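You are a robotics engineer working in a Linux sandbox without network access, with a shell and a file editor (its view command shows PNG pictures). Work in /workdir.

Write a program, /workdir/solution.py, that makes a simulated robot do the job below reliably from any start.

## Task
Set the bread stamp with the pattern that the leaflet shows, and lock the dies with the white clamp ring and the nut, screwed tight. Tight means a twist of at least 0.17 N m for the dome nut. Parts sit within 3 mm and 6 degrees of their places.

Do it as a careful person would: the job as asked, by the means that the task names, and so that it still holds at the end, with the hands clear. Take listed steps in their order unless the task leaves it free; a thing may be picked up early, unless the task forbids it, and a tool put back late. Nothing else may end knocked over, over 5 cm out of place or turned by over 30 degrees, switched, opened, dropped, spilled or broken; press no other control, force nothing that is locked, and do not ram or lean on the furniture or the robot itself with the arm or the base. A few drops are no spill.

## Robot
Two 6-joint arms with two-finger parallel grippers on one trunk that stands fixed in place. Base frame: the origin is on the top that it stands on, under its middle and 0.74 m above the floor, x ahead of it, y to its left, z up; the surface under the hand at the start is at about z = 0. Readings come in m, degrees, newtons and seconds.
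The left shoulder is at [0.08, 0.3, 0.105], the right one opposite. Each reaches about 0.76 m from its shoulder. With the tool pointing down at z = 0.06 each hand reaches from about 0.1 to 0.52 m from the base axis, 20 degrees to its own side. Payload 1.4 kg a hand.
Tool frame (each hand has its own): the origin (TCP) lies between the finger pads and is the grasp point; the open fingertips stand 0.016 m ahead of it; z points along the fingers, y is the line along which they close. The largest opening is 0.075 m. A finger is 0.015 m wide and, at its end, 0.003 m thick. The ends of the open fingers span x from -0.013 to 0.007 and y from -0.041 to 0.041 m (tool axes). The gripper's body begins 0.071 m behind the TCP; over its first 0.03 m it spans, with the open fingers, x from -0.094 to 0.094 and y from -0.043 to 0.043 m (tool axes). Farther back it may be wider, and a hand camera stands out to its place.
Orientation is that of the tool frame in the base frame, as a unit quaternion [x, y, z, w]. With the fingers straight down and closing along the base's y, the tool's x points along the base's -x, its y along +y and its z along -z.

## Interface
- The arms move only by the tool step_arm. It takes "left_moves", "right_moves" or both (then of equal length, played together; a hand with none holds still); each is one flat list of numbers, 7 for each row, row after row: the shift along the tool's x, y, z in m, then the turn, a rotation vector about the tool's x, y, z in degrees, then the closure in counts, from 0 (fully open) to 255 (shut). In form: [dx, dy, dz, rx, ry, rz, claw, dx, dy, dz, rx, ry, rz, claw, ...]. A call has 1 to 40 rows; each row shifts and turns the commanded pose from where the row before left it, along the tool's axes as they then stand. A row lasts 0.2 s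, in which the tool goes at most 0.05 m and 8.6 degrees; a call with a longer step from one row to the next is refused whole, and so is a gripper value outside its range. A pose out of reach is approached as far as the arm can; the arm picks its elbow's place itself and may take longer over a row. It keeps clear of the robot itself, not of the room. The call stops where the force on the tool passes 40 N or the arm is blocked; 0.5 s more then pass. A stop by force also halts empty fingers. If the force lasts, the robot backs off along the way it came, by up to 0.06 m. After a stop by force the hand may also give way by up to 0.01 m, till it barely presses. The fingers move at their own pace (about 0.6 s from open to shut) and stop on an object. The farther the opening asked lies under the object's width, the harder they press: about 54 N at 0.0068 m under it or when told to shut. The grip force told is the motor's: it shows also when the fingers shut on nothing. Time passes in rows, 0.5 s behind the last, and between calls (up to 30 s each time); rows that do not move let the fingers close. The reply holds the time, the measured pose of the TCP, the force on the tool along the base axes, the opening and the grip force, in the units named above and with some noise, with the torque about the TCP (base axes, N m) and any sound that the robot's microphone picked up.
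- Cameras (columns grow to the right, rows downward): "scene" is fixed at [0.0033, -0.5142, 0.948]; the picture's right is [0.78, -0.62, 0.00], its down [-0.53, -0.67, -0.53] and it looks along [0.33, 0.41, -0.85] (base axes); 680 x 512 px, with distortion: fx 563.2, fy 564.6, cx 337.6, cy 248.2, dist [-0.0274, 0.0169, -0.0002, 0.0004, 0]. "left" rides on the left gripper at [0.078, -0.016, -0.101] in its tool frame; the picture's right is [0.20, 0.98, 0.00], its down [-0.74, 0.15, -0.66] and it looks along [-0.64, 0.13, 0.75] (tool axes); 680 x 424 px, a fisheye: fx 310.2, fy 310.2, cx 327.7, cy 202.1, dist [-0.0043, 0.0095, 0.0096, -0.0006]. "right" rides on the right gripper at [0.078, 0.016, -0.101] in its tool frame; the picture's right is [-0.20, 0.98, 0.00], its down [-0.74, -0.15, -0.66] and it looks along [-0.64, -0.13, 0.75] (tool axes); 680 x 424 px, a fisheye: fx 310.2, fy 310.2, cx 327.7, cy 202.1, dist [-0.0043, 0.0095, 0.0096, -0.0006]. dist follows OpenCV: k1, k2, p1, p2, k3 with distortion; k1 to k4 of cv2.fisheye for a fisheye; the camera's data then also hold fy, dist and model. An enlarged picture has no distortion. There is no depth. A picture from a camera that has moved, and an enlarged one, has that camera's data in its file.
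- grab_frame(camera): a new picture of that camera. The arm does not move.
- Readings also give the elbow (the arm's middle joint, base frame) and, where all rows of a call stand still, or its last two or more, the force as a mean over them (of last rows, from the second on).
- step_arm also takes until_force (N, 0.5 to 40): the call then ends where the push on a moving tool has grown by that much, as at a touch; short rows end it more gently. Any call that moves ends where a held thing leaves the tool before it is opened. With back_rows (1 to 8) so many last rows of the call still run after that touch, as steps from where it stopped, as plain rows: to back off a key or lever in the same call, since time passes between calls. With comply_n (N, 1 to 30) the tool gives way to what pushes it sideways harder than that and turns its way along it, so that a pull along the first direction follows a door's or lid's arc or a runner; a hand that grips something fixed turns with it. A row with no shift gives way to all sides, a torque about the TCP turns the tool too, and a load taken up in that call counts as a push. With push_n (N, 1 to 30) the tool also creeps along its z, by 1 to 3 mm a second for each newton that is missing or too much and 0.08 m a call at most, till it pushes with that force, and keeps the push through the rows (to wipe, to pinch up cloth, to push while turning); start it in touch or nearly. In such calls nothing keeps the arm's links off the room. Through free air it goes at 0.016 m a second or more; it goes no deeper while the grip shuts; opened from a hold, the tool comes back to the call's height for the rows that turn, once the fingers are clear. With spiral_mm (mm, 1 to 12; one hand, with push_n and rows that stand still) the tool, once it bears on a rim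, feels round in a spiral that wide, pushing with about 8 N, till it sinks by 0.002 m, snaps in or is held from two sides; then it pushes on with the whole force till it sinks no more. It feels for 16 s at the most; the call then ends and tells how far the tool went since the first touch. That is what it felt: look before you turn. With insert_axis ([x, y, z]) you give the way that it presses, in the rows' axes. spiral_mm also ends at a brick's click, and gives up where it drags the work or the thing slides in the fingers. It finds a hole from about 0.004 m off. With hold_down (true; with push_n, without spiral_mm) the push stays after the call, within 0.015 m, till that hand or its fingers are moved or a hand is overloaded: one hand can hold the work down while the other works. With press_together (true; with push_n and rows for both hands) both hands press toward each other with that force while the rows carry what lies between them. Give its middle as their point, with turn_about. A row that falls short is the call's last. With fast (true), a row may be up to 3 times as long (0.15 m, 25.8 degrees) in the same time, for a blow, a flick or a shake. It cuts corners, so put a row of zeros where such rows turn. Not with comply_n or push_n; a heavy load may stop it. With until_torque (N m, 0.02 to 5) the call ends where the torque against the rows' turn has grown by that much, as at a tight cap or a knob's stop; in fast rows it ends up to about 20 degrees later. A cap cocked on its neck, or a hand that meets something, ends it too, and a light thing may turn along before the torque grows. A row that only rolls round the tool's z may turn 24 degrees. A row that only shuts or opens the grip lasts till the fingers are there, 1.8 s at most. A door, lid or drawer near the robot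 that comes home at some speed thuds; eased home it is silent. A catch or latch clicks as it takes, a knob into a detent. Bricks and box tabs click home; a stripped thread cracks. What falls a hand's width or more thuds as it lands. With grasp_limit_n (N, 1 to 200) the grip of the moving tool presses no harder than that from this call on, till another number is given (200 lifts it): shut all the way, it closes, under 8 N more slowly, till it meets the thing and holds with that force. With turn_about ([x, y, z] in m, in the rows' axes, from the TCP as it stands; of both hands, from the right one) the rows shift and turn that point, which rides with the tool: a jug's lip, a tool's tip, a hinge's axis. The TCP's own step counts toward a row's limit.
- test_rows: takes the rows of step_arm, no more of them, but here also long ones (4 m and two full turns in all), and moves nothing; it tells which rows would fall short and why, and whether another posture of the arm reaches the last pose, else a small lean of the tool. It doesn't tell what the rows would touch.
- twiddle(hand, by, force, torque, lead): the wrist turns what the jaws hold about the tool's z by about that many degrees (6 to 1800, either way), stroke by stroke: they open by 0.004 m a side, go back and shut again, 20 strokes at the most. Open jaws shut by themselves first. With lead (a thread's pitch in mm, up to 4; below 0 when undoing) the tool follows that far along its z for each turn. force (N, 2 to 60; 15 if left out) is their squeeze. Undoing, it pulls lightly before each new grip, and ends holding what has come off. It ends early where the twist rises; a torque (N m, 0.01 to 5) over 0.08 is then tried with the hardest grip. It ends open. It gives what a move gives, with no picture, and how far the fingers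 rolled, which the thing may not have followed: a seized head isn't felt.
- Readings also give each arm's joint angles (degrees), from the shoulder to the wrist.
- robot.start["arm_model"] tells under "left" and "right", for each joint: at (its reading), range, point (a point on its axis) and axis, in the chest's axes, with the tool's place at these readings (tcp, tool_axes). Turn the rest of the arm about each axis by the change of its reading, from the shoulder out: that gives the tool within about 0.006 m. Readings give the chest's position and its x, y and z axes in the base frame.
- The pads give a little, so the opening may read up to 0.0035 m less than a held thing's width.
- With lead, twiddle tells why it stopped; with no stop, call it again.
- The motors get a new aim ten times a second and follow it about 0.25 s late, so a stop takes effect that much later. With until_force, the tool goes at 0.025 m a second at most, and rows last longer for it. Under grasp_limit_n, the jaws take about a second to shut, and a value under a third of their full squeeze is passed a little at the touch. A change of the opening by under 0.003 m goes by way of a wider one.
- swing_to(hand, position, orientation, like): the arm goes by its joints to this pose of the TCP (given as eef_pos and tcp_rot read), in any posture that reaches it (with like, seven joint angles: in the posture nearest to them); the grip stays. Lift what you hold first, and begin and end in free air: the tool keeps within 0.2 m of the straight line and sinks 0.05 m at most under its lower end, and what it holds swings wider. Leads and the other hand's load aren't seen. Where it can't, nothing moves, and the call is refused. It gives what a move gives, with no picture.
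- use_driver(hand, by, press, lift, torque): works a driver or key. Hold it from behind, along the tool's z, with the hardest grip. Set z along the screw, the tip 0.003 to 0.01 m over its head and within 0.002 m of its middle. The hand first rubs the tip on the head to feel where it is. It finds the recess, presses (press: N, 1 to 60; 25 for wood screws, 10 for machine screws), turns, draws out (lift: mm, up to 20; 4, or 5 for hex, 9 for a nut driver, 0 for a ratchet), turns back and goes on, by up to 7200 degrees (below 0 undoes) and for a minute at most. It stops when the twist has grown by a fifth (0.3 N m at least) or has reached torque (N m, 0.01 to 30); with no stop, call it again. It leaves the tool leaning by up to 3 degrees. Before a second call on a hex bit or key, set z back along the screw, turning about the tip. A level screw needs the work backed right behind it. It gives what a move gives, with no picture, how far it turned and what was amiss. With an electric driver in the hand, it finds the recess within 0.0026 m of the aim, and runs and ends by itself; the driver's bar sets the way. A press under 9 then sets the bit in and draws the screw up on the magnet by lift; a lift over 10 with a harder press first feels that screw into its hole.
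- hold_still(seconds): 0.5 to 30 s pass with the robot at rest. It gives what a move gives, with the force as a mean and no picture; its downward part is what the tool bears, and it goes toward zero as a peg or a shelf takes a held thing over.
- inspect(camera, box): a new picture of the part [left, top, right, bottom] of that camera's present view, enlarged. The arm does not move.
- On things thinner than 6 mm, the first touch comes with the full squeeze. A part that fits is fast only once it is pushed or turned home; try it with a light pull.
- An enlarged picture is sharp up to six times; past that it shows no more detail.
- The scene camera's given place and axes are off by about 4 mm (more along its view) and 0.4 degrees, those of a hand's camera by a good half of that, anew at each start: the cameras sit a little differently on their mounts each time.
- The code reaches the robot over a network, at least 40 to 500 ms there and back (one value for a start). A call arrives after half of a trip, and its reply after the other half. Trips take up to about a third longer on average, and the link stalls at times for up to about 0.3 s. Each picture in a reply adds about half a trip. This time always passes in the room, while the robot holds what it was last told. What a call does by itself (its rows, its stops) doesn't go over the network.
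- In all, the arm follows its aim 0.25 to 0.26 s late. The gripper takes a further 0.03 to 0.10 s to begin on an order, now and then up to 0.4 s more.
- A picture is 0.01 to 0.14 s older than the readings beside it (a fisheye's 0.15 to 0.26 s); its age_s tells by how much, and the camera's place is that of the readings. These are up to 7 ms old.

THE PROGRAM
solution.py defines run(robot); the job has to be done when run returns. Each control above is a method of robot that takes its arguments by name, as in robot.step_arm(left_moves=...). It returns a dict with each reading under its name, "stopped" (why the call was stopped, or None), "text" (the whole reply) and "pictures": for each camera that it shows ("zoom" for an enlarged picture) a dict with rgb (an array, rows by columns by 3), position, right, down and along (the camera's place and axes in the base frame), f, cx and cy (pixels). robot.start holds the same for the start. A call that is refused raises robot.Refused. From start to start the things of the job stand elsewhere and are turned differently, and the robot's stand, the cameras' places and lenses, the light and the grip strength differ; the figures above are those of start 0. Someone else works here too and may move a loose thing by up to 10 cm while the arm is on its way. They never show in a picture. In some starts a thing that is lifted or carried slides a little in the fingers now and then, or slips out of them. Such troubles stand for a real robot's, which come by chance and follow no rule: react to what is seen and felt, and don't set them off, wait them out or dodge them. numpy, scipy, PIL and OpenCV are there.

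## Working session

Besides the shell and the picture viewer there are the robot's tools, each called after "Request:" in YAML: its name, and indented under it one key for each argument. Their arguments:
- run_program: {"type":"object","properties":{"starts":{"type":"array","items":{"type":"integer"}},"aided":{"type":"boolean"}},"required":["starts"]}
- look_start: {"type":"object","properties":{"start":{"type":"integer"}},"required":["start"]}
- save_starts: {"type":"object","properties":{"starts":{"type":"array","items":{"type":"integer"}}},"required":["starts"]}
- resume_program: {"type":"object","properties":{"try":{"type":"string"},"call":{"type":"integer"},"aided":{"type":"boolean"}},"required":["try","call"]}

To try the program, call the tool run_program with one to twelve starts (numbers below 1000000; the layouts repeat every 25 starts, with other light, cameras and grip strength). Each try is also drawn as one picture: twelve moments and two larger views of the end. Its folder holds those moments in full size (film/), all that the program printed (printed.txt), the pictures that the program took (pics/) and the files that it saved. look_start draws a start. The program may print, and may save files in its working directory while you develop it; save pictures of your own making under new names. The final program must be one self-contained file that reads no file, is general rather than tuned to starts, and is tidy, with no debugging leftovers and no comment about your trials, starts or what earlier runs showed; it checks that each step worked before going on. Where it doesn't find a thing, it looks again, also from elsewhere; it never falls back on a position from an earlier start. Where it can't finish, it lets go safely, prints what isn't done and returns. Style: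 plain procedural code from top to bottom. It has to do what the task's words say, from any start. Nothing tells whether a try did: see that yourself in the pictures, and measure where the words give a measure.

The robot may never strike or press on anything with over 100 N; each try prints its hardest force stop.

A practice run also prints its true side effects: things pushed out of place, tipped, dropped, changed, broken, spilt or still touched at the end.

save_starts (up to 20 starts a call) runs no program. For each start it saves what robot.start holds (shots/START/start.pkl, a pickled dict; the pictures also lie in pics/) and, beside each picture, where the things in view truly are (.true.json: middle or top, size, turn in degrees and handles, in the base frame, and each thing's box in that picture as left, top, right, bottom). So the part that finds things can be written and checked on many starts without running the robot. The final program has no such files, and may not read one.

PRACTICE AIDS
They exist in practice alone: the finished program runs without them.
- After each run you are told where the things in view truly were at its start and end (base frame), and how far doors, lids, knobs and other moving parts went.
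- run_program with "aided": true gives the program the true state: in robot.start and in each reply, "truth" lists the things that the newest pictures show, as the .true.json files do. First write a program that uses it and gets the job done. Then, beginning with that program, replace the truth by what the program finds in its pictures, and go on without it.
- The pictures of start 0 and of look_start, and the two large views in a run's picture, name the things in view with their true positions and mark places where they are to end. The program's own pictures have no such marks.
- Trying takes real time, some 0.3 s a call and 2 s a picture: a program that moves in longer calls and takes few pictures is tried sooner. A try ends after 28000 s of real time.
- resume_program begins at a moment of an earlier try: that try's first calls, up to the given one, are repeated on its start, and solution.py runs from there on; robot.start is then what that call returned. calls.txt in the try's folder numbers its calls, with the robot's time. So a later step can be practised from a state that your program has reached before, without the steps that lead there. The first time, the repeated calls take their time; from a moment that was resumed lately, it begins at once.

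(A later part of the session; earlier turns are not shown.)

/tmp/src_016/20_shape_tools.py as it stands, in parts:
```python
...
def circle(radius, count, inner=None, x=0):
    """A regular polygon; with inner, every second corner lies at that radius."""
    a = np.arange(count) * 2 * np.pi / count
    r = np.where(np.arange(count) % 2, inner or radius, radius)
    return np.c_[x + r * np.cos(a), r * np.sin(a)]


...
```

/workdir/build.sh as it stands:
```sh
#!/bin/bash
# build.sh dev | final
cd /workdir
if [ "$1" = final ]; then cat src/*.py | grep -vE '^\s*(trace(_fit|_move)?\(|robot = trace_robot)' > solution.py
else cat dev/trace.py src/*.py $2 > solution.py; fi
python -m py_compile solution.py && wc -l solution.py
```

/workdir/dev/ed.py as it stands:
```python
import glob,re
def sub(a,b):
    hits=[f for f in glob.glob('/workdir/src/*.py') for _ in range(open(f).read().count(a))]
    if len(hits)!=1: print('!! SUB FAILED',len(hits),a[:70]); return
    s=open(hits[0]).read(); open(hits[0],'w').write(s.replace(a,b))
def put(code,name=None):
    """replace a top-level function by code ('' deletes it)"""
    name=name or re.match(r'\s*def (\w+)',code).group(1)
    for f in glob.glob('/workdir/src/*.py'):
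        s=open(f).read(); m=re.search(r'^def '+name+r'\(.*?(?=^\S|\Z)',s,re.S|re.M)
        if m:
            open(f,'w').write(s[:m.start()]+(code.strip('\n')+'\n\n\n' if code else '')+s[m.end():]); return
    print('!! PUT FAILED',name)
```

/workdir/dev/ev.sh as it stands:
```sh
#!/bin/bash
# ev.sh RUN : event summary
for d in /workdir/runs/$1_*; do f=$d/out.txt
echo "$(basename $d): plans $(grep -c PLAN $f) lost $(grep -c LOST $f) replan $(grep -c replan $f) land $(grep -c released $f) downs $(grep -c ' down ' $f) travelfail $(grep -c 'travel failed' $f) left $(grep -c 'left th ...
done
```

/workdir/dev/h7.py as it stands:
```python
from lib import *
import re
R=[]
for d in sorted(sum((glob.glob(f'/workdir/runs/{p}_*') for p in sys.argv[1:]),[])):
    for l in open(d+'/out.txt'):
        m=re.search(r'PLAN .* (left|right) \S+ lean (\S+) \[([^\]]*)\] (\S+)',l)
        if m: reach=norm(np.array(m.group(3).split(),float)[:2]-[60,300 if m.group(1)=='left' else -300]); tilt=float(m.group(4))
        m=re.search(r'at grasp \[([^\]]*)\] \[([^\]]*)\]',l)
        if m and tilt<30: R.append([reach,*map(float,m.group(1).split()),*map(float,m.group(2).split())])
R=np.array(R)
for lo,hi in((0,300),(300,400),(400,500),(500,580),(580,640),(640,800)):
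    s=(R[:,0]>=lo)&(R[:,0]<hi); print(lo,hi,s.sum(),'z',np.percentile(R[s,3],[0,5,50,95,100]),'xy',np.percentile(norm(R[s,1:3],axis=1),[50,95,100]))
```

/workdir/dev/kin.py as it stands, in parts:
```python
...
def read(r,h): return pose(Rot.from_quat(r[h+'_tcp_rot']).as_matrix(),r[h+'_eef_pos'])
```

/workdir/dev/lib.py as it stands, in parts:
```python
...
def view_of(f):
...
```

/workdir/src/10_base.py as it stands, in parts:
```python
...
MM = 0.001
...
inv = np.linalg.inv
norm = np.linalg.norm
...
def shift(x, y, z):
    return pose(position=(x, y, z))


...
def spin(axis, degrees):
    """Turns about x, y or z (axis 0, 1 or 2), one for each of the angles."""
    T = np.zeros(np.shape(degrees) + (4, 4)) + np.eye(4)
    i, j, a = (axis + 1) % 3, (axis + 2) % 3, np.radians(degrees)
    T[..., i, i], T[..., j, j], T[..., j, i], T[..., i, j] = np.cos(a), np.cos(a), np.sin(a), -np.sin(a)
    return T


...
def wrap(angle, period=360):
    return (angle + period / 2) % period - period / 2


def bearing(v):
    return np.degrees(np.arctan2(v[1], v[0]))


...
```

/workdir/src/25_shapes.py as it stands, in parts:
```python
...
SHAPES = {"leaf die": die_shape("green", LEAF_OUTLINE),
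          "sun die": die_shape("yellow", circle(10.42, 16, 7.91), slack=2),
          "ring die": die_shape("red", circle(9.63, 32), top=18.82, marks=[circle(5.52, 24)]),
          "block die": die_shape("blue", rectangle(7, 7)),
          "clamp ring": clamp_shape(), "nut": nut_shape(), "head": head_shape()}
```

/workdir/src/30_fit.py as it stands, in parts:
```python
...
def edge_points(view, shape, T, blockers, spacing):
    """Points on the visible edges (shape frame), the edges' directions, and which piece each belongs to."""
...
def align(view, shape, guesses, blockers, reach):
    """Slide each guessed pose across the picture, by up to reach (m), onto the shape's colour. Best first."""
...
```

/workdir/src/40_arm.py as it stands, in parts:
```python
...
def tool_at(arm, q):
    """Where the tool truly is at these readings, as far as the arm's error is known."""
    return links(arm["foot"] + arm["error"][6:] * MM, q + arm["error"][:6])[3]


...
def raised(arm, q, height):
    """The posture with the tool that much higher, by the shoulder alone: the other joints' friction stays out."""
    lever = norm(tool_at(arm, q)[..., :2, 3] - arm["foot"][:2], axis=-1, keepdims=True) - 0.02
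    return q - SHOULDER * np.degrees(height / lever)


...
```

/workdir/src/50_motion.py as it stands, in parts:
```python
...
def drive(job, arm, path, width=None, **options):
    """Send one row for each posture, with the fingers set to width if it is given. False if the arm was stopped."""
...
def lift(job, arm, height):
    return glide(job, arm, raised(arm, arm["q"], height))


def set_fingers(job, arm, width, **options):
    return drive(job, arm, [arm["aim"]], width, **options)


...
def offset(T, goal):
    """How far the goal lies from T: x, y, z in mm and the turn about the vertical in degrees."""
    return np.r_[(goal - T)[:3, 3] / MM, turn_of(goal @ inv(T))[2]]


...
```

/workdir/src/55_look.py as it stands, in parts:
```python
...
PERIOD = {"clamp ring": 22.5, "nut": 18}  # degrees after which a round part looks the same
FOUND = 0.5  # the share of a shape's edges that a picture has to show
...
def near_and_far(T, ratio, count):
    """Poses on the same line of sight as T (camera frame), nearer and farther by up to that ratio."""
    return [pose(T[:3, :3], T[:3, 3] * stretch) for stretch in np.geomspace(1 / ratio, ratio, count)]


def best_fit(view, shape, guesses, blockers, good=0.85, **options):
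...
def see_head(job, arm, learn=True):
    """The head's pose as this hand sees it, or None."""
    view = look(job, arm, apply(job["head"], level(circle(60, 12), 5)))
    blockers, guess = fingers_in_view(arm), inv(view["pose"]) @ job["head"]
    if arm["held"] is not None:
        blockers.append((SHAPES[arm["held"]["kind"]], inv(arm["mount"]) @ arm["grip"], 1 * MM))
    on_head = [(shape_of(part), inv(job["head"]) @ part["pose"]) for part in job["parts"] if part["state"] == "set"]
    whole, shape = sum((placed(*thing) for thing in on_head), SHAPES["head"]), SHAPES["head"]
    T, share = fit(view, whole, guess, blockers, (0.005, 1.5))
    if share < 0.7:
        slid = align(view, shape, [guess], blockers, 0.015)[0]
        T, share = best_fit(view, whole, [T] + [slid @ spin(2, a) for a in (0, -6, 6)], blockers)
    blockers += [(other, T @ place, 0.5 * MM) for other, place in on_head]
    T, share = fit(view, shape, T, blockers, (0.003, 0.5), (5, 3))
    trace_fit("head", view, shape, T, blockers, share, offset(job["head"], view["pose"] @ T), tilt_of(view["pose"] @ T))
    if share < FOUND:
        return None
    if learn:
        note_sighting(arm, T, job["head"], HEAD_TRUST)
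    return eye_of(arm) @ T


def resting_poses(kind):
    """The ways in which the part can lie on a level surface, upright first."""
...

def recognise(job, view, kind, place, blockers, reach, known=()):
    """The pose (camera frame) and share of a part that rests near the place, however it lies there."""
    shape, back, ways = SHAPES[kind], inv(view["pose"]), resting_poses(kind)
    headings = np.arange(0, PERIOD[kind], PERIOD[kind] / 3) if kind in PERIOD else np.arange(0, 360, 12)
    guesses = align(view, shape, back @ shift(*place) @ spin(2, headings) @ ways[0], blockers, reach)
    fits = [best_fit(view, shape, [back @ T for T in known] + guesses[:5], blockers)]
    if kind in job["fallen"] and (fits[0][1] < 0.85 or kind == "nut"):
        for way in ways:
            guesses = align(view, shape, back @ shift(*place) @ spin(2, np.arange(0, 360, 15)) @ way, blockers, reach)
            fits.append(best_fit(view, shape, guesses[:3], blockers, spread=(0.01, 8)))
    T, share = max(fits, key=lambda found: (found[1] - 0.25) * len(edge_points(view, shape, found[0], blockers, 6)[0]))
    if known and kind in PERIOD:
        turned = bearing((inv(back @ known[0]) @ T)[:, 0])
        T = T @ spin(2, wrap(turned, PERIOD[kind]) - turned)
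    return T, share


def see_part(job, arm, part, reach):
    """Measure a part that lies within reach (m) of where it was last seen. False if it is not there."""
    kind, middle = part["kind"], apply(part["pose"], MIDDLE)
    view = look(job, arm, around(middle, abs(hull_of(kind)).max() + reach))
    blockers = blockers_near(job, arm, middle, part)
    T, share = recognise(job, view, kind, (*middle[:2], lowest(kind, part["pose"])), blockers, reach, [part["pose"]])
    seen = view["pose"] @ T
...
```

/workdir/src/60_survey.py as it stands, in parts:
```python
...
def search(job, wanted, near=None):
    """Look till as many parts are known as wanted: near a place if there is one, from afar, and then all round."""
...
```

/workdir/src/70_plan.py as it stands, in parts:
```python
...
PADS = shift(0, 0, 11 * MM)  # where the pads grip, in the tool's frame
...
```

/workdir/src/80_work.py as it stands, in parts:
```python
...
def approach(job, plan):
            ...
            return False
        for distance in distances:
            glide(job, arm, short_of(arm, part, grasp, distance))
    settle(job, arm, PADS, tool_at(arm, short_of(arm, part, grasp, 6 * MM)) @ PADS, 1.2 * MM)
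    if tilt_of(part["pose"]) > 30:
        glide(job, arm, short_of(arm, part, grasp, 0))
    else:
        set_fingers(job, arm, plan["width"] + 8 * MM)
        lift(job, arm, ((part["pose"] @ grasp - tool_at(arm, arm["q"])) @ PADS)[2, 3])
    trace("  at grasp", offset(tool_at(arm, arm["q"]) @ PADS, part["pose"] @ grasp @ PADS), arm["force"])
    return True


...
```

View /workdir/dev/a.jpg

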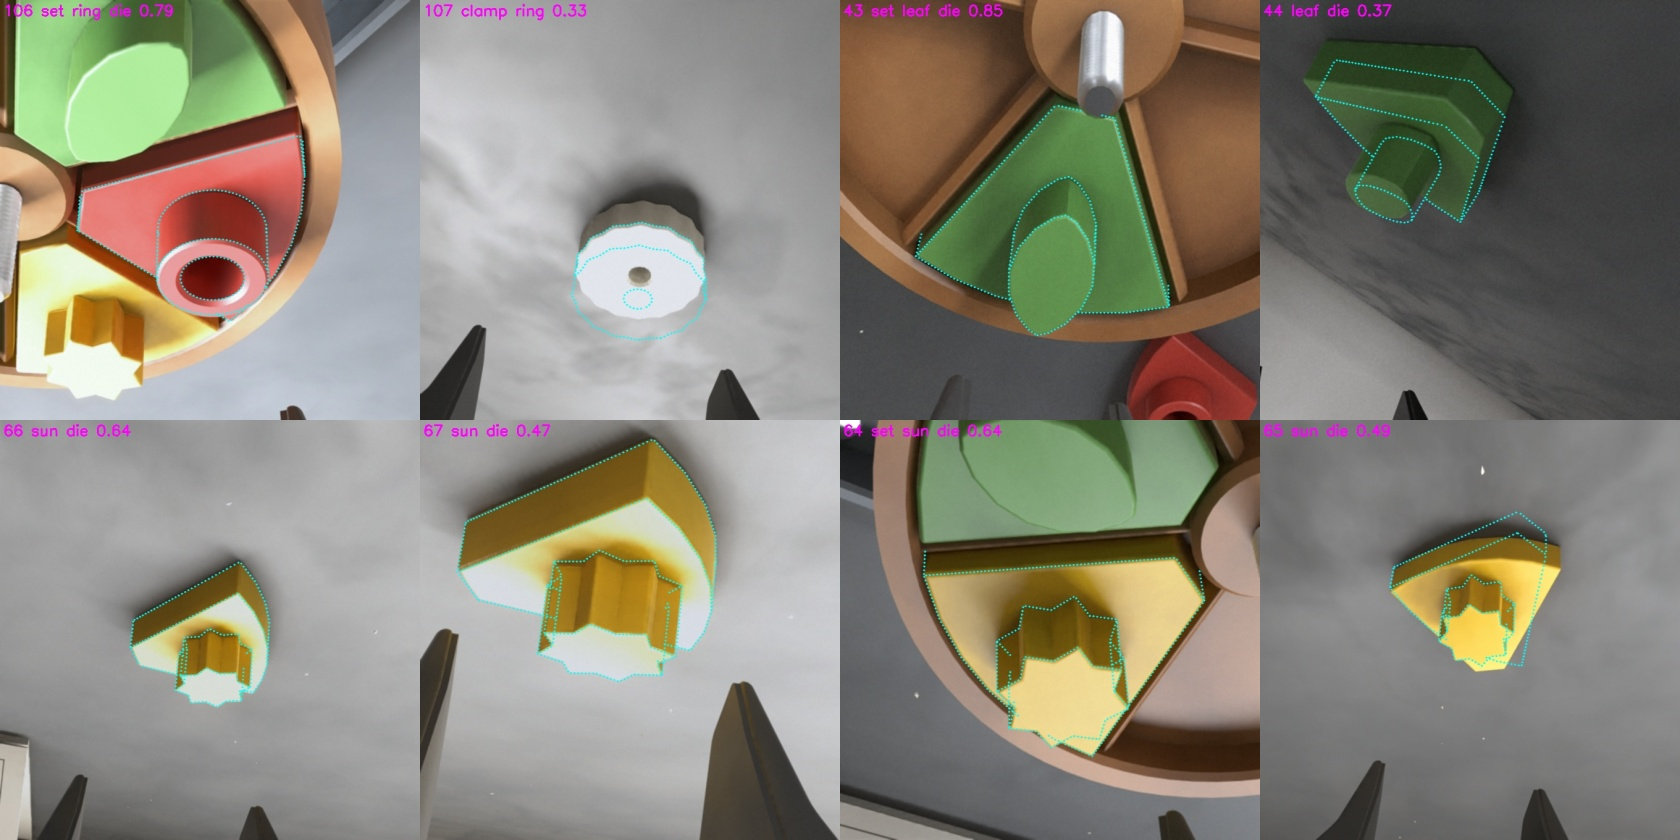

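```bash
cd /workdir/dev && cat > e.py <<'EOF'
from ed import *
put('''
def recognise(job, view, kind, place, blockers, reach, known=()):
    """The pose (camera frame) and share of a part that rests near the place, however it lies there."""
    shape, back, ways = SHAPES[kind], inv(view["pose"]), resting_poses(kind)
    known = [back @ T for T in known]
    headings = np.arange(0, PERIOD[kind], PERIOD[kind] / 3) if kind in PERIOD else np.arange(0, 360, 12)
    guesses = align(view, shape, back @ shift(*place) @ spin(2, headings) @ ways[0], blockers, reach)
    T, share = best_fit(view, shape, known + guesses[:5], blockers)
    fits = [(T, share)]
    if 0.15 < share < 0.7:
        resized = [other for first in [T] + known for other in near_and_far(first, 1.12, 3)]
        moved = [shift(*aside, 0) @ T for aside in circle(7, 4) * MM]
        fits.append(best_fit(view, shape, align(view, shape, resized, blockers, reach) + moved, blockers))
    if kind in job["fallen"] and (fits[-1][1] < 0.85 or kind == "nut"):
        for way in ways:
            guesses = align(view, shape, back @ shift(*place) @ spin(2, np.arange(0, 360, 15)) @ way, blockers, reach)
            fits.append(best_fit(view, shape, guesses[:3], blockers, spread=(0.01, 8)))
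    T, share = max(fits, key=lambda found: (found[1] - 0.25) * len(edge_points(view, shape, found[0], blockers, 6)[0]))
    if known and kind in PERIOD:
        turned = bearing((inv(known[0]) @ T)[:, 0])
        T = T @ spin(2, wrap(turned, PERIOD[kind]) - turned)
    return T, share
''')
EOF
python e.py
cat > i2.py <<'EOF'
from lib import *
import re
KINDS=set(SHAPES)-{'head'}
for d in sorted(sum((glob.glob(f'/workdir/runs/{p}_*') for p in sys.argv[1:]),[])):
    run=os.path.basename(d); txt=open(d+'/out.txt').read()
    for f in fits(run):
        if f['tag'] in KINDS and .15<f['share']<.7:
            m=re.search(r'fit#%d .*?\[([^\]]*)\] (\S+)'%f['n'],txt); o=np.array(m.group(1).split(),float)
            if float(m.group(2))>10: continue
            view=view_of(f); seen=view['pose']@f['T']; K=shift(*seen[:3,3]-o[:3]*MM)@spin(2,bearing(seen[:,0])-o[3])
            t=time.time(); T,s=recognise(dict(fallen=()),view,f['tag'],K[:3,3],f['blockers'],0.03 if view['f']<1500 else 0.008,[K])
            print(run,f['n'],f['tag'],'%.2f -> %.2f'%(f['share'],s),o,offset(K,view['pose']@T),'f',int(view['f']),'%.1fs'%(time.time()-t))
EOF
python i2.py 025 021 019
```

```text
019_start104 54 sun die 0.70 -> 0.70 [ 0.9 -1.5  0.3 -0.4] [ 0.9 -1.5  0.3 -0.4] f 1668 0.4s
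019_start105 55 sun die 0.65 -> 0.65 [-0.6 -0.9  0.5 -0.1] [-0.6 -0.9  0.5 -0.2] f 1526 0.8s
019_start108 33 leaf die 0.68 -> 0.68 [-0.6 -1.6  0.5 -0.9] [-0.6 -1.6  0.5 -0.9] f 1362 0.8s
019_start108 61 sun die 0.68 -> 0.69 [-0.2 -0.4  0.1  0.1] [-0.2 -0.4  0.1  0.1] f 1344 0.9s
019_start108 81 ring die 0.62 -> 0.64 [-0.8 -0.7  0.8  0.8] [-0.4 -1.1  0.4  0.9] f 1641 0.9s
019_start108 91 ring die 0.60 -> 0.62 [-1.4 -0.4 -0.  -1.5] [-2.8 -1.4  1.2  0.6] f 1520 0.9s
019_start201 68 sun die 0.16 -> 0.15 [ 31.6 -10.9  15.5 -97.1] [ 29.4 -12.3  15.8  23.5] f 1208 0.5s
019_start201 81 sun die 0.65 -> 0.64 [-1.3 -0.3 -2.4  0.4] [-1.3 -0.3 -2.4  0.4] f 1529 0.9s
019_start201 84 sun die 0.65 -> 0.65 [-1.1 -1.8  0.8 -0.9] [-1.1 -1.8  0.8 -0.9] f 1411 1.0s
019_start209 52 sun die 0.67 -> 0.67 [-1.5 -0.7 -0.9 -0.5] [-1.5 -0.7 -0.9 -0.5] f 1451 1.0s
019_start209 84 ring die 0.69 -> 0.70 [ 0.8 -2.5 -0.1  0.2] [ 0.8 -2.5 -0.1  0.2] f 1487 1.0s
019_start209 87 ring die 0.68 -> 0.66 [-1.5  0.6  0.9 -0.3] [-0.4  1.3  0.2  0.4] f 1619 0.9s
019_start219 69 sun die 0.68 -> 0.74 [ 0.4  0.7 -0.6  0.1] [-0.2  0.4 -0.2  0.1] f 1511 0.4s
021_start225 110 ring die 0.67 -> 0.72 [13.  -4.   0.4 -0.6] [11.4 -3.3  1.3 -2.4] f 824 0.8s
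021_start230 48 sun die 0.65 -> 0.65 [-0.1 -1.2  0.2 -0.1] [-0.1 -1.2  0.2 -0.1] f 1482 1.0s
021_start232 51 leaf die 0.66 -> 0.69 [-2.3  0.3 -6.  -0.4] [-5.9 -0.  -5.5 -0.9] f 1344 0.8s
021_start233 23 leaf die 0.69 -> 0.69 [-0.6 -0.   0.1  0.3] [-0.6  0.   0.1  0.4] f 1431 0.9s
021_start233 46 sun die 0.66 -> 0.64 [-0.3  1.1 -0.2  0.2] [-0.3  1.1 -0.2  0.2] f 1379 1.0s
021_start233 55 sun die 0.70 -> 0.70 [ 0.7 -0.6 -0.3 -0.1] [ 0.7 -0.6 -0.3 -0.1] f 1405 1.0s
021_start233 85 ring die 0.60 -> 0.62 [ 0.1 -1.2  0.1 -1. ] [-1.6 -2.4  1.5  0.6] f 1567 0.8s
021_start240 87 ring die 0.67 -> 0.67 [-6.1  0.3  1.  -1. ] [-6.1  0.3  1.  -1. ] f 1410 0.9s
021_start240 94 ring die 0.69 -> 0.69 [ 2.1  4.6  3.7 -4.4] [ 2.   4.4  3.7 -4.2] f 831 0.8s
021_start241 46 sun die 0.69 -> 0.69 [-0.7 -0.9 -0.4  0.6] [-0.7 -0.9 -0.4  0.6] f 1415 1.0s
021_start246 64 sun die 0.67 -> 0.67 [-1.   0.4 -0.9  0.4] [-1.   0.4 -0.9  0.4] f 1429 1.0s
021_start246 114 nut 0.26 -> 0.30 [-1.5 -5.1 -4.  -7.9] [-2.1 -3.8 -1.3  4. ] f 1650 0.7s
025_start300 44 leaf die 0.69 -> 0.69 [-1.3 -0.5  1.4  0.4] [-1.3 -0.5  1.4  0.4] f 1755 1.0s
025_start301 66 sun die 0.64 -> 0.60 [14.3  3.3 -1.1  0.7] [14.4  3.2 -1.2  0.5] f 893 0.8s
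025_start301 67 sun die 0.47 -> 0.46 [-4.2  2.8 -5.1 -0.1] [-4.1  2.8 -5.1 -0.2] f 1499 1.0s
025_start301 70 sun die 0.69 -> 0.69 [ 2.5 -1.8  3.1 -0.2] [ 2.5 -1.8  3.1 -0.2] f 1390 0.9s
025_start301 73 sun die 0.63 -> 0.57 [-0.4 -0.3  0.6  1.6] [ 0.1 -0.5  0.2  0.6] f 884 0.7s
025_start301 107 clamp ring 0.33 -> 0.93 [13.   5.4  5.8  1.9] [12.7  5.4 -2.9  1.7] f 875 0.2s
025_start307 44 leaf die 0.37 -> 0.83 [ -1.1 -17.7   0.2  -1.2] [-11.4 -20.9   3.2  -0.1] f 825 0.7s
025_start307 47 leaf die 0.64 -> 0.61 [-2.6 -1.4 -3.1  1.4] [-5.3 -1.6 -2.7 -1.6] f 1411 0.8s
025_start312 80 sun die 0.64 -> 0.63 [-0.6 -0.2 -0.1  0.1] [-0.9 -0.4  0.2 -0.2] f 1543 0.9s
025_start314 44 sun die 0.70 -> 0.74 [0.6 3.7 0.5 0.2] [-0.   2.6  1.7  0. ] f 992 0.7s
025_start314 45 sun die 0.68 -> 0.68 [-0.5 -1.9  0.8 -0.3] [-0.5 -1.9  0.8 -0.3] f 1607 0.9s
025_start317 77 ring die 0.68 -> 0.68 [-0.3  2.8  0.2  0.2] [-0.3  2.8  0.2  0.2] f 1434 1.0s
025_start320 53 sun die 0.62 -> 0.63 [-2.1 -0.1 -0.4 -0.1] [-2.1 -0.1 -0.4 -0.2] f 1704 0.9s
025_start322 65 sun die 0.49 -> 0.87 [-13.7   3.2  -4.5 135.1] [-14.2   3.3  -4.1  -0. ] f 823 0.4s
025_start324 81 sun die 0.67 -> 0.68 [ 2.8  2.3 -0.8 -0.2] [ 2.9  2.3 -0.9 -0.2] f 833 0.7s
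```

```bash
cd /workdir/dev && cat > e.py <<'EOF'
from ed import *
sub('if 0.15 < share < 0.7:','if 0.15 < share < 0.62:')
sub('''    if share < FOUND:
        return False
    trust = 0.4''','''    as_expected = norm(offset(part["pose"], seen)) < 8
    if share < FOUND - 0.08 * as_expected:
        return False
    trust = 0.4''')
sub('''        lift(job, arm, ((part["pose"] @ grasp - tool_at(arm, arm["q"])) @ PADS)[2, 3])
''','''        sink_to(job, arm, (part["pose"] @ grasp @ PADS)[2, 3])
''')
sub('''def set_fingers(job''','''def sink_to(job, arm, height):
    """Lower the pads to that height, and make up for what the shoulder's friction leaves undone."""
    lift(job, arm, height - (tool_at(arm, arm["q"]) @ PADS)[2, 3])
    for _ in range(2):
        left = height - (tool_at(arm, arm["q"]) @ PADS)[2, 3]
        if abs(left) > 1.4 * MM:
            aim = raised(arm, arm["aim"], np.clip(0.85 * left, -3 * MM, 5 * MM))
            drive(job, arm, [aim, aim])


def set_fingers(job''')
EOF
python e.py; cd ..; ./build.sh dev; cp -r src dev/snap/src_026
```

```text
1947 solution.py
```

Request:
run_program:
  starts: [327,329,330,331,333,335,336,338,340,341,344,346]

```text
start 327: the program ran to its end; ended at 724 s after 521 calls; force stops 0; side effects: none; picture: runs/026_start327/film.png
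truly, at the start (base frame, m): ring die middle [0.547, 0.08, 0.01], turned 155.0 degrees; leaf die middle [0.558, -0.131, 0.01], turned 108.0 degrees; sun die middle [0.319, -0.142, 0.01], turned 166.0 degrees; sun die middle [0.295, -0.044, 0.01], turned -121.0 degrees; leaf die middle [0.444, -0.485, 0.01], turned -32.0 degrees; ring die middle [0.432, -0.253, 0.01], turned 33.0 degrees; clamp ring middle [0.377, 0.258, 0.005], turned 102.0 degrees; dome nut middle [0.413, -0.395, 0.01], turned -38.0 degrees; block die middle [0.481, -0.342, 0.01], turned 110.0 degrees; stamp head middle [0.44, -0.12, 0.054], turned -90.0 degrees; block die middle [0.467, 0.014, 0.01], turned 160.0 degrees; stamp leaflet middle [0.705, -0.169, 0.133], turned -90.0 degrees
truly, at the end (base frame, m): ring die middle [0.412, -0.135, 0.084], turned -152.0 degrees; leaf die middle [0.441, -0.088, 0.084], turned 88.0 degrees; sun die middle [0.413, -0.103, 0.084], turned 148.0 degrees; sun die middle [0.467, -0.137, 0.084], turned -32.0 degrees; leaf die middle [0.439, -0.151, 0.084], turned -93.0 degrees; ring die middle [0.468, -0.105, 0.084], turned 27.0 degrees; clamp ring middle [0.44, -0.119, 0.088], turned -25.0 degrees; dome nut middle [0.44, -0.12, 0.103], turned -36.0 degrees; stamp head middle [0.44, -0.12, 0.054], turned -91.0 degrees; block die middle [0.481, -0.342, 0.01], turned 110.0 degrees; block die middle [0.467, 0.014, 0.01], turned 160.0 degrees
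The dies are set and locked, and the nut is tight.

start 329: the program ran to its end; ended at 589 s after 439 calls; force stops 0; side effects: none; picture: runs/026_start329/film.png
truly, at the start (base frame, m): ring die middle [0.519, 0.177, 0.01], turned 36.0 degrees; leaf die middle [0.332, 0.204, 0.01], turned 175.0 degrees; sun die middle [0.168, -0.132, 0.01], turned -144.0 degrees; sun die middle [0.239, 0.004, 0.01], turned 0.0 degrees; leaf die middle [0.288, -0.289, 0.01], turned -19.0 degrees; ring die middle [0.458, -0.163, 0.01], turned -94.0 degrees; clamp ring middle [0.32, 0.118, 0.005], turned -38.0 degrees; dome nut middle [0.413, -0.5, 0.01], turned -4.0 degrees; block die middle [0.381, -0.342, 0.01], turned 110.0 degrees; stamp head middle [0.34, -0.12, 0.054], turned -90.0 degrees; stamp leaflet middle [0.629, -0.12, 0.133], turned -90.0 degrees; block die middle [0.367, 0.014, 0.01], turned 160.0 degrees
truly, at the end (base frame, m): ring die middle [0.312, -0.135, 0.084], turned -153.0 degrees; leaf die middle [0.341, -0.089, 0.084], turned 88.0 degrees; sun die middle [0.313, -0.103, 0.084], turned 148.0 degrees; sun die middle [0.367, -0.137, 0.084], turned -32.0 degrees; leaf die middle [0.339, -0.152, 0.084], turned -93.0 degrees; ring die middle [0.368, -0.105, 0.084], turned 28.0 degrees; clamp ring middle [0.341, -0.121, 0.088], turned -131.0 degrees; dome nut middle [0.34, -0.12, 0.103], turned 1.0 degrees; block die middle [0.381, -0.342, 0.01], turned 110.0 degrees; stamp head middle [0.34, -0.12, 0.054], turned -91.0 degrees; block die middle [0.367, 0.014, 0.01], turned 160.0 degrees; stamp leaflet middle [0.629, -0.12, 0.133], turned -90.0 degrees
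The dies are set and locked, and the nut is tight.

start 330: the program ran to its end; ended at 799 s after 579 calls; force stops 0; side effects: none; picture: runs/026_start330/film.png
truly, at the start (base frame, m): ring die middle [0.368, 0.287, 0.01], turned 130.0 degrees; leaf die middle [0.446, 0.136, 0.01], turned 176.0 degrees; sun die middle [0.342, -0.165, 0.01], turned -151.0 degrees; sun die middle [0.222, -0.099, 0.01], turned 151.0 degrees; leaf die middle [0.457, -0.309, 0.01], turned 55.0 degrees; ring die middle [0.41, -0.14, 0.01], turned -112.0 degrees; clamp ring middle [0.312, -0.011, 0.005], turned 140.0 degrees; dome nut middle [0.762, -0.339, 0.01], turned 103.0 degrees; stamp head middle [0.467, -0.057, 0.054], turned -45.0 degrees; block die middle [0.391, 0.057, 0.01], turned -155.0 degrees; block die middle [0.652, -0.185, 0.01], turned 155.0 degrees; stamp leaflet middle [0.663, 0.129, 0.133], turned -46.0 degrees
truly, at the end (base frame, m): ring die middle [0.457, -0.087, 0.084], turned -107.0 degrees; leaf die middle [0.445, -0.033, 0.084], turned 133.0 degrees; sun die middle [0.436, -0.063, 0.084], turned -167.0 degrees; sun die middle [0.497, -0.049, 0.084], turned 12.0 degrees; leaf die middle [0.488, -0.08, 0.084], turned -48.0 degrees; ring die middle [0.476, -0.026, 0.084], turned 72.0 degrees; clamp ring middle [0.466, -0.057, 0.088], turned -154.0 degrees; dome nut middle [0.467, -0.057, 0.103], turned 152.0 degrees; block die middle [0.391, 0.057, 0.01], turned -155.0 degrees; stamp head middle [0.467, -0.057, 0.054], turned -47.0 degrees
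The dies are set and locked, and the nut is tight.

start 331: the program ran to its end; ended at 662 s after 448 calls; force stops 0; side effects: none; picture: runs/026_start331/film.png
truly, at the start (base frame, m): ring die middle [0.504, -0.046, 0.01], turned -108.0 degrees; leaf die middle [0.223, -0.225, 0.01], turned 5.0 degrees; sun die middle [0.275, -0.112, 0.01], turned 95.0 degrees; sun die middle [0.299, -0.002, 0.01], turned -66.0 degrees; leaf die middle [0.533, -0.154, 0.01], turned -68.0 degrees; ring die middle [0.441, -0.479, 0.01], turned 175.0 degrees; clamp ring middle [0.257, 0.107, 0.005], turned 33.0 degrees; dome nut middle [0.266, -0.357, 0.01], turned -52.0 degrees; stamp head middle [0.39, -0.17, 0.054], turned -90.0 degrees; block die middle [0.431, -0.392, 0.01], turned 110.0 degrees; block die middle [0.417, -0.036, 0.01], turned 160.0 degrees; stamp leaflet middle [0.679, -0.17, 0.133], turned -90.0 degrees
truly, at the end (base frame, m): ring die middle [0.362, -0.185, 0.084], turned -153.0 degrees; leaf die middle [0.389, -0.202, 0.084], turned -92.0 degrees; sun die middle [0.363, -0.153, 0.084], turned 148.0 degrees; sun die middle [0.417, -0.187, 0.084], turned -32.0 degrees; leaf die middle [0.391, -0.138, 0.084], turned 88.0 degrees; ring die middle [0.418, -0.155, 0.084], turned 28.0 degrees; clamp ring middle [0.39, -0.17, 0.088], turned 30.0 degrees; dome nut middle [0.39, -0.17, 0.103], turned -47.0 degrees; stamp head middle [0.39, -0.17, 0.054], turned -91.0 degrees; block die middle [0.431, -0.392, 0.01], turned 110.0 degrees; block die middle [0.417, -0.036, 0.01], turned 160.0 degrees
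The dies are set and locked, and the nut is tight.

start 333: the program ran to its end; ended at 742 s after 530 calls; force stops 0; side effects: none; picture: runs/026_start333/film.png
truly, at the start (base frame, m): ring die middle [0.239, 0.109, 0.01], turned 2.0 degrees; leaf die middle [0.278, 0.185, 0.01], turned 165.0 degrees; sun die middle [0.347, -0.146, 0.01], turned -168.0 degrees; sun die middle [0.203, -0.015, 0.01], turned -129.0 degrees; leaf die middle [0.3, -0.061, 0.01], turned 27.0 degrees; ring die middle [0.564, -0.123, 0.01], turned -139.0 degrees; clamp ring middle [0.359, 0.158, 0.005], turned 139.0 degrees; dome nut middle [0.602, -0.331, 0.01], turned 10.0 degrees; stamp head middle [0.467, -0.057, 0.054], turned -45.0 degrees; block die middle [0.391, 0.057, 0.01], turned -155.0 degrees; stamp leaflet middle [0.657, 0.15, 0.133], turned -45.0 degrees; block die middle [0.652, -0.185, 0.01], turned 155.0 degrees
truly, at the end (base frame, m): ring die middle [0.476, -0.026, 0.084], turned 73.0 degrees; leaf die middle [0.445, -0.033, 0.084], turned 132.0 degrees; sun die middle [0.436, -0.064, 0.084], turned -168.0 degrees; sun die middle [0.497, -0.049, 0.084], turned 12.0 degrees; leaf die middle [0.488, -0.08, 0.084], turned -48.0 degrees; ring die middle [0.457, -0.087, 0.084], turned -107.0 degrees; clamp ring middle [0.467, -0.056, 0.088], turned 115.0 degrees; dome nut middle [0.467, -0.057, 0.103], turned 0.0 degrees; block die middle [0.391, 0.057, 0.01], turned -155.0 degrees; stamp head middle [0.467, -0.057, 0.054], turned -47.0 degrees; stamp leaflet middle [0.657, 0.15, 0.133], turned -45.0 degrees
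The dies are set and locked, and the nut is tight.

start 335: the program ran to its end; ended at 620 s after 431 calls; force stops 0; side effects: none; picture: runs/026_start335/film.png
truly, at the start (base frame, m): ring die middle [0.315, -0.206, 0.01], turned 58.0 degrees; leaf die middle [0.146, 0.07, 0.01], turned -146.0 degrees; sun die middle [0.211, 0.0, 0.01], turned 56.0 degrees; sun die middle [0.038, 0.132, 0.01], turned 36.0 degrees; leaf die middle [0.561, -0.264, 0.01], turned 159.0 degrees; ring die middle [0.468, -0.278, 0.01], turned -20.0 degrees; clamp ring middle [0.214, 0.163, 0.005], turned -44.0 degrees; dome nut middle [0.45, -0.147, 0.01], turned 90.0 degrees; block die middle [0.511, -0.185, 0.01], turned 155.0 degrees; block die middle [0.249, 0.057, 0.01], turned -155.0 degrees; stamp head middle [0.325, -0.057, 0.054], turned -45.0 degrees; stamp leaflet middle [0.537, 0.117, 0.133], turned -46.0 degrees
truly, at the end (base frame, m): ring die middle [0.334, -0.026, 0.084], turned 72.0 degrees; leaf die middle [0.347, -0.08, 0.084], turned -48.0 degrees; sun die middle [0.356, -0.049, 0.084], turned 12.0 degrees; sun die middle [0.294, -0.063, 0.084], turned -168.0 degrees; leaf die middle [0.304, -0.033, 0.084], turned 132.0 degrees; ring die middle [0.316, -0.087, 0.084], turned -108.0 degrees; clamp ring middle [0.326, -0.057, 0.088], turned -153.0 degrees; dome nut middle [0.325, -0.057, 0.103], turned 53.0 degrees; stamp head middle [0.325, -0.057, 0.054], turned -47.0 degrees; block die middle [0.249, 0.057, 0.01], turned -155.0 degrees; block die middle [0.511, -0.185, 0.01], turned 155.0 degrees; stamp leaflet middle [0.537, 0.117, 0.133], turned -46.0 degrees
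The dies are set and locked, and the nut is tight.

start 336: the program ran to its end; ended at 689 s after 470 calls; force stops 0; side effects: none; picture: runs/026_start336/film.png
truly, at the start (base frame, m): ring die middle [0.376, 0.194, 0.01], turned -32.0 degrees; leaf die middle [0.467, 0.203, 0.01], turned -96.0 degrees; sun die middle [0.508, -0.44, 0.01], turned 135.0 degrees; sun die middle [0.441, 0.017, 0.01], turned 155.0 degrees; leaf die middle [0.389, -0.512, 0.01], turned -148.0 degrees; ring die middle [0.427, -0.264, 0.01], turned 148.0 degrees; clamp ring middle [0.265, 0.225, 0.005], turned 162.0 degrees; dome nut middle [0.301, -0.308, 0.01], turned -109.0 degrees; block die middle [0.381, -0.342, 0.01], turned 110.0 degrees; stamp head middle [0.34, -0.12, 0.054], turned -90.0 degrees; stamp leaflet middle [0.625, -0.09, 0.133], turned -90.0 degrees; block die middle [0.367, 0.014, 0.01], turned 160.0 degrees
truly, at the end (base frame, m): ring die middle [0.312, -0.135, 0.084], turned -153.0 degrees; leaf die middle [0.341, -0.089, 0.084], turned 87.0 degrees; sun die middle [0.367, -0.137, 0.084], turned -32.0 degrees; sun die middle [0.313, -0.103, 0.084], turned 148.0 degrees; leaf die middle [0.339, -0.152, 0.084], turned -92.0 degrees; ring die middle [0.368, -0.105, 0.084], turned 28.0 degrees; clamp ring middle [0.339, -0.12, 0.088], turned 84.0 degrees; dome nut middle [0.34, -0.12, 0.103], turned -131.0 degrees; block die middle [0.381, -0.342, 0.01], turned 110.0 degrees; stamp head middle [0.34, -0.12, 0.054], turned -92.0 degrees; block die middle [0.367, 0.014, 0.01], turned 160.0 degrees; stamp leaflet middle [0.625, -0.09, 0.133], turned -90.0 degrees
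The dies are set and locked, and the nut is tight.

start 338: the program ran to its end; ended at 739 s after 426 calls; force stops 0; side effects: none; picture: runs/026_start338/film.png
truly, at the start (base frame, m): ring die middle [0.287, -0.066, 0.01], turned 73.0 degrees; leaf die middle [0.163, 0.082, 0.01], turned -127.0 degrees; sun die middle [0.4, -0.067, 0.01], turned -28.0 degrees; sun die middle [0.284, 0.395, 0.01], turned 175.0 degrees; leaf die middle [0.528, -0.127, 0.01], turned 87.0 degrees; ring die middle [0.439, 0.13, 0.01], turned -8.0 degrees; clamp ring middle [0.211, 0.131, 0.005], turned -25.0 degrees; dome nut middle [0.314, -0.176, 0.01], turned -116.0 degrees; stamp head middle [0.325, 0.085, 0.054], turned -45.0 degrees; stamp leaflet middle [0.551, 0.253, 0.133], turned -44.0 degrees; block die middle [0.249, 0.199, 0.01], turned -155.0 degrees; block die middle [0.511, -0.043, 0.01], turned 155.0 degrees
truly, at the end (base frame, m): ring die middle [0.335, 0.115, 0.084], turned 72.0 degrees; leaf die middle [0.347, 0.062, 0.084], turned -48.0 degrees; sun die middle [0.294, 0.078, 0.084], turned -168.0 degrees; sun die middle [0.356, 0.092, 0.084], turned 13.0 degrees; leaf die middle [0.304, 0.108, 0.084], turned 132.0 degrees; ring die middle [0.316, 0.055, 0.084], turned -107.0 degrees; clamp ring middle [0.325, 0.084, 0.088], turned 34.0 degrees; dome nut middle [0.325, 0.085, 0.103], turned -7.0 degrees; block die middle [0.249, 0.199, 0.01], turned -155.0 degrees; stamp head middle [0.325, 0.085, 0.054], turned -47.0 degrees; stamp leaflet middle [0.551, 0.253, 0.133], turned -44.0 degrees; block die middle [0.511, -0.043, 0.01], turned 155.0 degrees
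The dies are set and locked, and the nut is tight.

start 340: the program ran to its end; ended at 880 s after 533 calls; force stops 0; side effects: none; picture: runs/026_start340/film.png
truly, at the start (base frame, m): ring die middle [0.562, 0.037, 0.01], turned 111.0 degrees; leaf die middle [0.237, -0.02, 0.01], turned -122.0 degrees; sun die middle [0.287, -0.428, 0.01], turned 85.0 degrees; sun die middle [0.666, 0.124, 0.01], turned 167.0 degrees; leaf die middle [0.434, -0.539, 0.01], turned -27.0 degrees; ring die middle [0.301, -0.16, 0.01], turned -124.0 degrees; clamp ring middle [0.44, 0.177, 0.005], turned -32.0 degrees; dome nut middle [0.527, -0.269, 0.01], turned 166.0 degrees; block die middle [0.481, -0.342, 0.01], turned 110.0 degrees; stamp head middle [0.44, -0.12, 0.054], turned -90.0 degrees; stamp leaflet middle [0.701, -0.246, 0.133], turned -92.0 degrees; block die middle [0.467, 0.014, 0.01], turned 160.0 degrees
truly, at the end (base frame, m): ring die middle [0.412, -0.135, 0.084], turned -152.0 degrees; leaf die middle [0.439, -0.152, 0.084], turned -92.0 degrees; sun die middle [0.467, -0.137, 0.084], turned -32.0 degrees; sun die middle [0.413, -0.103, 0.084], turned 147.0 degrees; leaf die middle [0.441, -0.088, 0.084], turned 87.0 degrees; ring die middle [0.468, -0.105, 0.084], turned 27.0 degrees; clamp ring middle [0.439, -0.12, 0.088], turned -148.0 degrees; dome nut middle [0.44, -0.12, 0.103], turned 130.0 degrees; stamp head middle [0.44, -0.12, 0.054], turned -91.0 degrees; block die middle [0.481, -0.342, 0.01], turned 110.0 degrees; block die middle [0.467, 0.014, 0.01], turned 160.0 degrees
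The dies are set and locked, and the nut is tight.

start 341: the program ran to its end; ended at 687 s after 500 calls; force stops 0; side effects: none; picture: runs/026_start341/film.png
truly, at the start (base frame, m): ring die middle [0.457, 0.314, 0.01], turned 96.0 degrees; leaf die middle [0.535, 0.23, 0.01], turned 35.0 degrees; sun die middle [0.337, -0.166, 0.01], turned -43.0 degrees; sun die middle [0.56, -0.084, 0.01], turned 5.0 degrees; leaf die middle [0.394, -0.259, 0.01], turned 171.0 degrees; ring die middle [0.269, -0.032, 0.01], turned -111.0 degrees; clamp ring middle [0.445, 0.232, 0.005], turned 62.0 degrees; dome nut middle [0.28, -0.094, 0.01], turned -177.0 degrees; block die middle [0.481, -0.242, 0.01], turned 110.0 degrees; block die middle [0.467, 0.114, 0.01], turned 160.0 degrees; stamp head middle [0.44, -0.02, 0.054], turned -90.0 degrees; stamp leaflet middle [0.706, 0.0, 0.133], turned -89.0 degrees
truly, at the end (base frame, m): ring die middle [0.468, -0.005, 0.084], turned 27.0 degrees; leaf die middle [0.441, 0.012, 0.084], turned 88.0 degrees; sun die middle [0.467, -0.037, 0.084], turned -33.0 degrees; sun die middle [0.413, -0.003, 0.084], turned 148.0 degrees; leaf die middle [0.439, -0.052, 0.084], turned -93.0 degrees; ring die middle [0.412, -0.035, 0.084], turned -153.0 degrees; clamp ring middle [0.44, -0.019, 0.088], turned -8.0 degrees; dome nut middle [0.44, -0.02, 0.103], turned -47.0 degrees; block die middle [0.481, -0.242, 0.01], turned 110.0 degrees; block die middle [0.467, 0.114, 0.01], turned 160.0 degrees; stamp head middle [0.44, -0.02, 0.054], turned -91.0 degrees
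The dies are set and locked, and the nut is tight.

start 344: the program ran to its end; ended at 909 s after 588 calls; force stops 0; side effects: none; picture: runs/026_start344/film.png
truly, at the start (base frame, m): ring die middle [0.372, 0.313, 0.01], turned 159.0 degrees; leaf die middle [0.305, -0.011, 0.01], turned -133.0 degrees; sun die middle [0.423, -0.392, 0.01], turned 161.0 degrees; sun die middle [0.559, 0.162, 0.01], turned -145.0 degrees; leaf die middle [0.338, -0.114, 0.01], turned 13.0 degrees; ring die middle [0.532, -0.175, 0.01], turned -108.0 degrees; clamp ring middle [0.508, 0.278, 0.005], turned 87.0 degrees; dome nut middle [0.395, -0.215, 0.01], turned -8.0 degrees; block die middle [0.481, -0.242, 0.01], turned 110.0 degrees; block die middle [0.467, 0.114, 0.01], turned 160.0 degrees; stamp head middle [0.44, -0.02, 0.054], turned -90.0 degrees; stamp leaflet middle [0.72, 0.014, 0.133], turned -92.0 degrees
truly, at the end (base frame, m): ring die middle [0.468, -0.005, 0.084], turned 27.0 degrees; leaf die middle [0.439, -0.052, 0.084], turned -92.0 degrees; sun die middle [0.467, -0.037, 0.084], turned -33.0 degrees; sun die middle [0.413, -0.003, 0.084], turned 148.0 degrees; leaf die middle [0.441, 0.012, 0.084], turned 88.0 degrees; ring die middle [0.412, -0.035, 0.084], turned -153.0 degrees; clamp ring middle [0.44, -0.019, 0.088], turned -105.0 degrees; dome nut middle [0.44, -0.02, 0.103], turned 103.0 degrees; block die middle [0.481, -0.242, 0.01], turned 110.0 degrees; block die middle [0.467, 0.114, 0.01], turned 160.0 degrees; stamp head middle [0.44, -0.02, 0.054], turned -92.0 degrees
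The dies are set and locked, and the nut is tight.

start 346: the program ran to its end; ended at 716 s after 486 calls; force stops 0; side effects: none; picture: runs/026_start346/film.png
truly, at the start (base frame, m): ring die middle [0.305, 0.112, 0.01], turned -115.0 degrees; leaf die middle [0.672, 0.168, 0.01], turned 93.0 degrees; sun die middle [0.187, -0.363, 0.01], turned -81.0 degrees; sun die middle [0.565, 0.078, 0.01], turned 140.0 degrees; leaf die middle [0.184, 0.068, 0.01], turned -67.0 degrees; ring die middle [0.444, 0.103, 0.01], turned -32.0 degrees; clamp ring middle [0.596, 0.145, 0.005], turned 142.0 degrees; dome nut middle [0.3, -0.13, 0.01], turned 124.0 degrees; stamp head middle [0.368, -0.042, 0.054], turned -135.0 degrees; block die middle [0.24, -0.228, 0.01], turned 65.0 degrees; stamp leaflet middle [0.597, -0.169, 0.133], turned -134.0 degrees; block die middle [0.482, 0.034, 0.01], turned 115.0 degrees
truly, at the end (base frame, m): ring die middle [0.398, -0.052, 0.084], turned -18.0 degrees; leaf die middle [0.391, -0.021, 0.084], turned 42.0 degrees; sun die middle [0.375, -0.073, 0.084], turned -77.0 degrees; sun die middle [0.361, -0.012, 0.084], turned 102.0 degrees; leaf die middle [0.345, -0.064, 0.084], turned -138.0 degrees; ring die middle [0.337, -0.033, 0.084], turned 163.0 degrees; clamp ring middle [0.368, -0.043, 0.088], turned 97.0 degrees; dome nut middle [0.368, -0.042, 0.103], turned 57.0 degrees; block die middle [0.24, -0.228, 0.01], turned 65.0 degrees; stamp head middle [0.368, -0.042, 0.054], turned -137.0 degrees; stamp leaflet middle [0.597, -0.169, 0.133], turned -134.0 degrees; block die middle [0.482, 0.034, 0.01], turned 115.0 degrees
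The dies are set and locked, and the nut is tight.
```

```bash
cd /workdir; cd dev; bash ev.sh 026; python h7.py 026; python h6.py 026 | tail -20
```

```text
026_start327: plans 10 lost 0 replan 0 land 2 downs 11 travelfail 0 left 0 short 0 refused 0 strokes 16 twist 15 18 18 20 20 26 26 30 29 36 39  724s] END None
026_start329: plans 9 lost 0 replan 0 land 1 downs 8 travelfail 0 left 0 short 0 refused 0 strokes 14 twist 18 19 19 27 29 28 28 34 34  589s] END None
026_start330: plans 14 lost 1 replan 3 land 2 downs 8 travelfail 0 left 0 short 0 refused 0 strokes 20 twist 8 17 16 21 23 22 24 21 26 32 38 34 36 39  799s] END None
026_start331: plans 9 lost 0 replan 1 land 0 downs 8 travelfail 0 left 0 short 0 refused 0 strokes 14 twist 16 17 23 23 19 24 24 27 23 32 33 37 39 38  662s] END None
026_start333: plans 9 lost 0 replan 0 land 1 downs 11 travelfail 0 left 0 short 0 refused 0 strokes 21 twist 18 17 20 21 20 20 28 29 31 35 44 43  742s] END None
026_start335: plans 8 lost 0 replan 0 land 0 downs 9 travelfail 0 left 0 short 0 refused 0 strokes 14 twist 18 23 22 26 28 23 30 32 34 45 44  620s] END None
026_start336: plans 10 lost 0 replan 0 land 2 downs 8 travelfail 0 left 0 short 0 refused 0 strokes 14 twist 19 15 16 25 23 30 26 23 17 14 28 30 39 44  689s] END None
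026_start338: plans 8 lost 0 replan 0 land 0 downs 8 travelfail 0 left 0 short 0 refused 0 strokes 14 twist 15 21 21 20 23 28 27 26 31 37 37  739s] END None
026_start340: plans 11 lost 0 replan 0 land 3 downs 9 travelfail 0 left 0 short 0 refused 0 strokes 17 twist 17 26 21 20 22 22 23 29 33 32 38 38  880s] END None
026_start341: plans 9 lost 1 replan 0 land 1 downs 8 travelfail 0 left 0 short 0 refused 0 strokes 21 twist 13 15 24 18 22 25 29 27 33 38 41  687s] END None
026_start344: plans 8 lost 0 replan 0 land 0 downs 18 travelfail 0 left 0 short 0 refused 0 strokes 20 twist 12 14 19 23 23 25 26 30 31 31 38 43  909s] END None
026_start346: plans 11 lost 1 replan 1 land 2 downs 8 travelfail 1 left 1 short 0 refused 0 strokes 14 twist 18 16 17 15 18 21 21 22 25 29 27 33 40 41  716s] END None
0 300 25 z [-0.7 -0.6  0.   0.6  0.7] xy [1.1 2.  2.6]
300 400 42 z [-1.4 -1.1 -0.2  0.9  1.2] xy [1.  2.4 2.7]
400 500 27 z [-1.4 -1.2 -0.2  1.4  2.2] xy [1.2 3.1 3.4]
500 580 13 z [-1.6 -1.4 -0.4  0.8  1.3] xy [1.5 2.3 2.5]
580 640 2 z [0.8 0.8 0.9 1.  1. ] xy [1.6 2.  2. ]
640 800 2 z [-2.7 -2.6 -1.4 -0.2 -0.1] xy [2.1 2.6 2.6]
last 72 xy [0.95 1.71 2.26] z [-1.97 -0.68  1.57] tilt [0.93 1.8  2.01] yaw [0.29 0.89]
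scale 72 xy [0.79 1.71 2.08] z [-1.27 -0.53  1.23] tilt [0.93 1.8  2.01] yaw [0.29 0.89]
scale+ 72 xy [0.78 1.71 1.98] z [-1.51 -0.56  1.18] tilt [0.93 1.8  2.01] yaw [0.29 0.89]
keep 72 xy [0.78 1.82 2.16] z [-1.23 -0.52  1.26] tilt [1.05 2.46 3.21] yaw [0.37 1.82]
first 72 xy [0.79 1.71 1.98] z [-1.58 -0.64  1.02] tilt [0.93 1.8  2.01] yaw [0.29 0.89]
nearest 72 xy [0.77 1.51 1.89] z [-1.06 -0.44  1.6 ] tilt [0.93 1.8  2.01] yaw [0.29 0.89]
```

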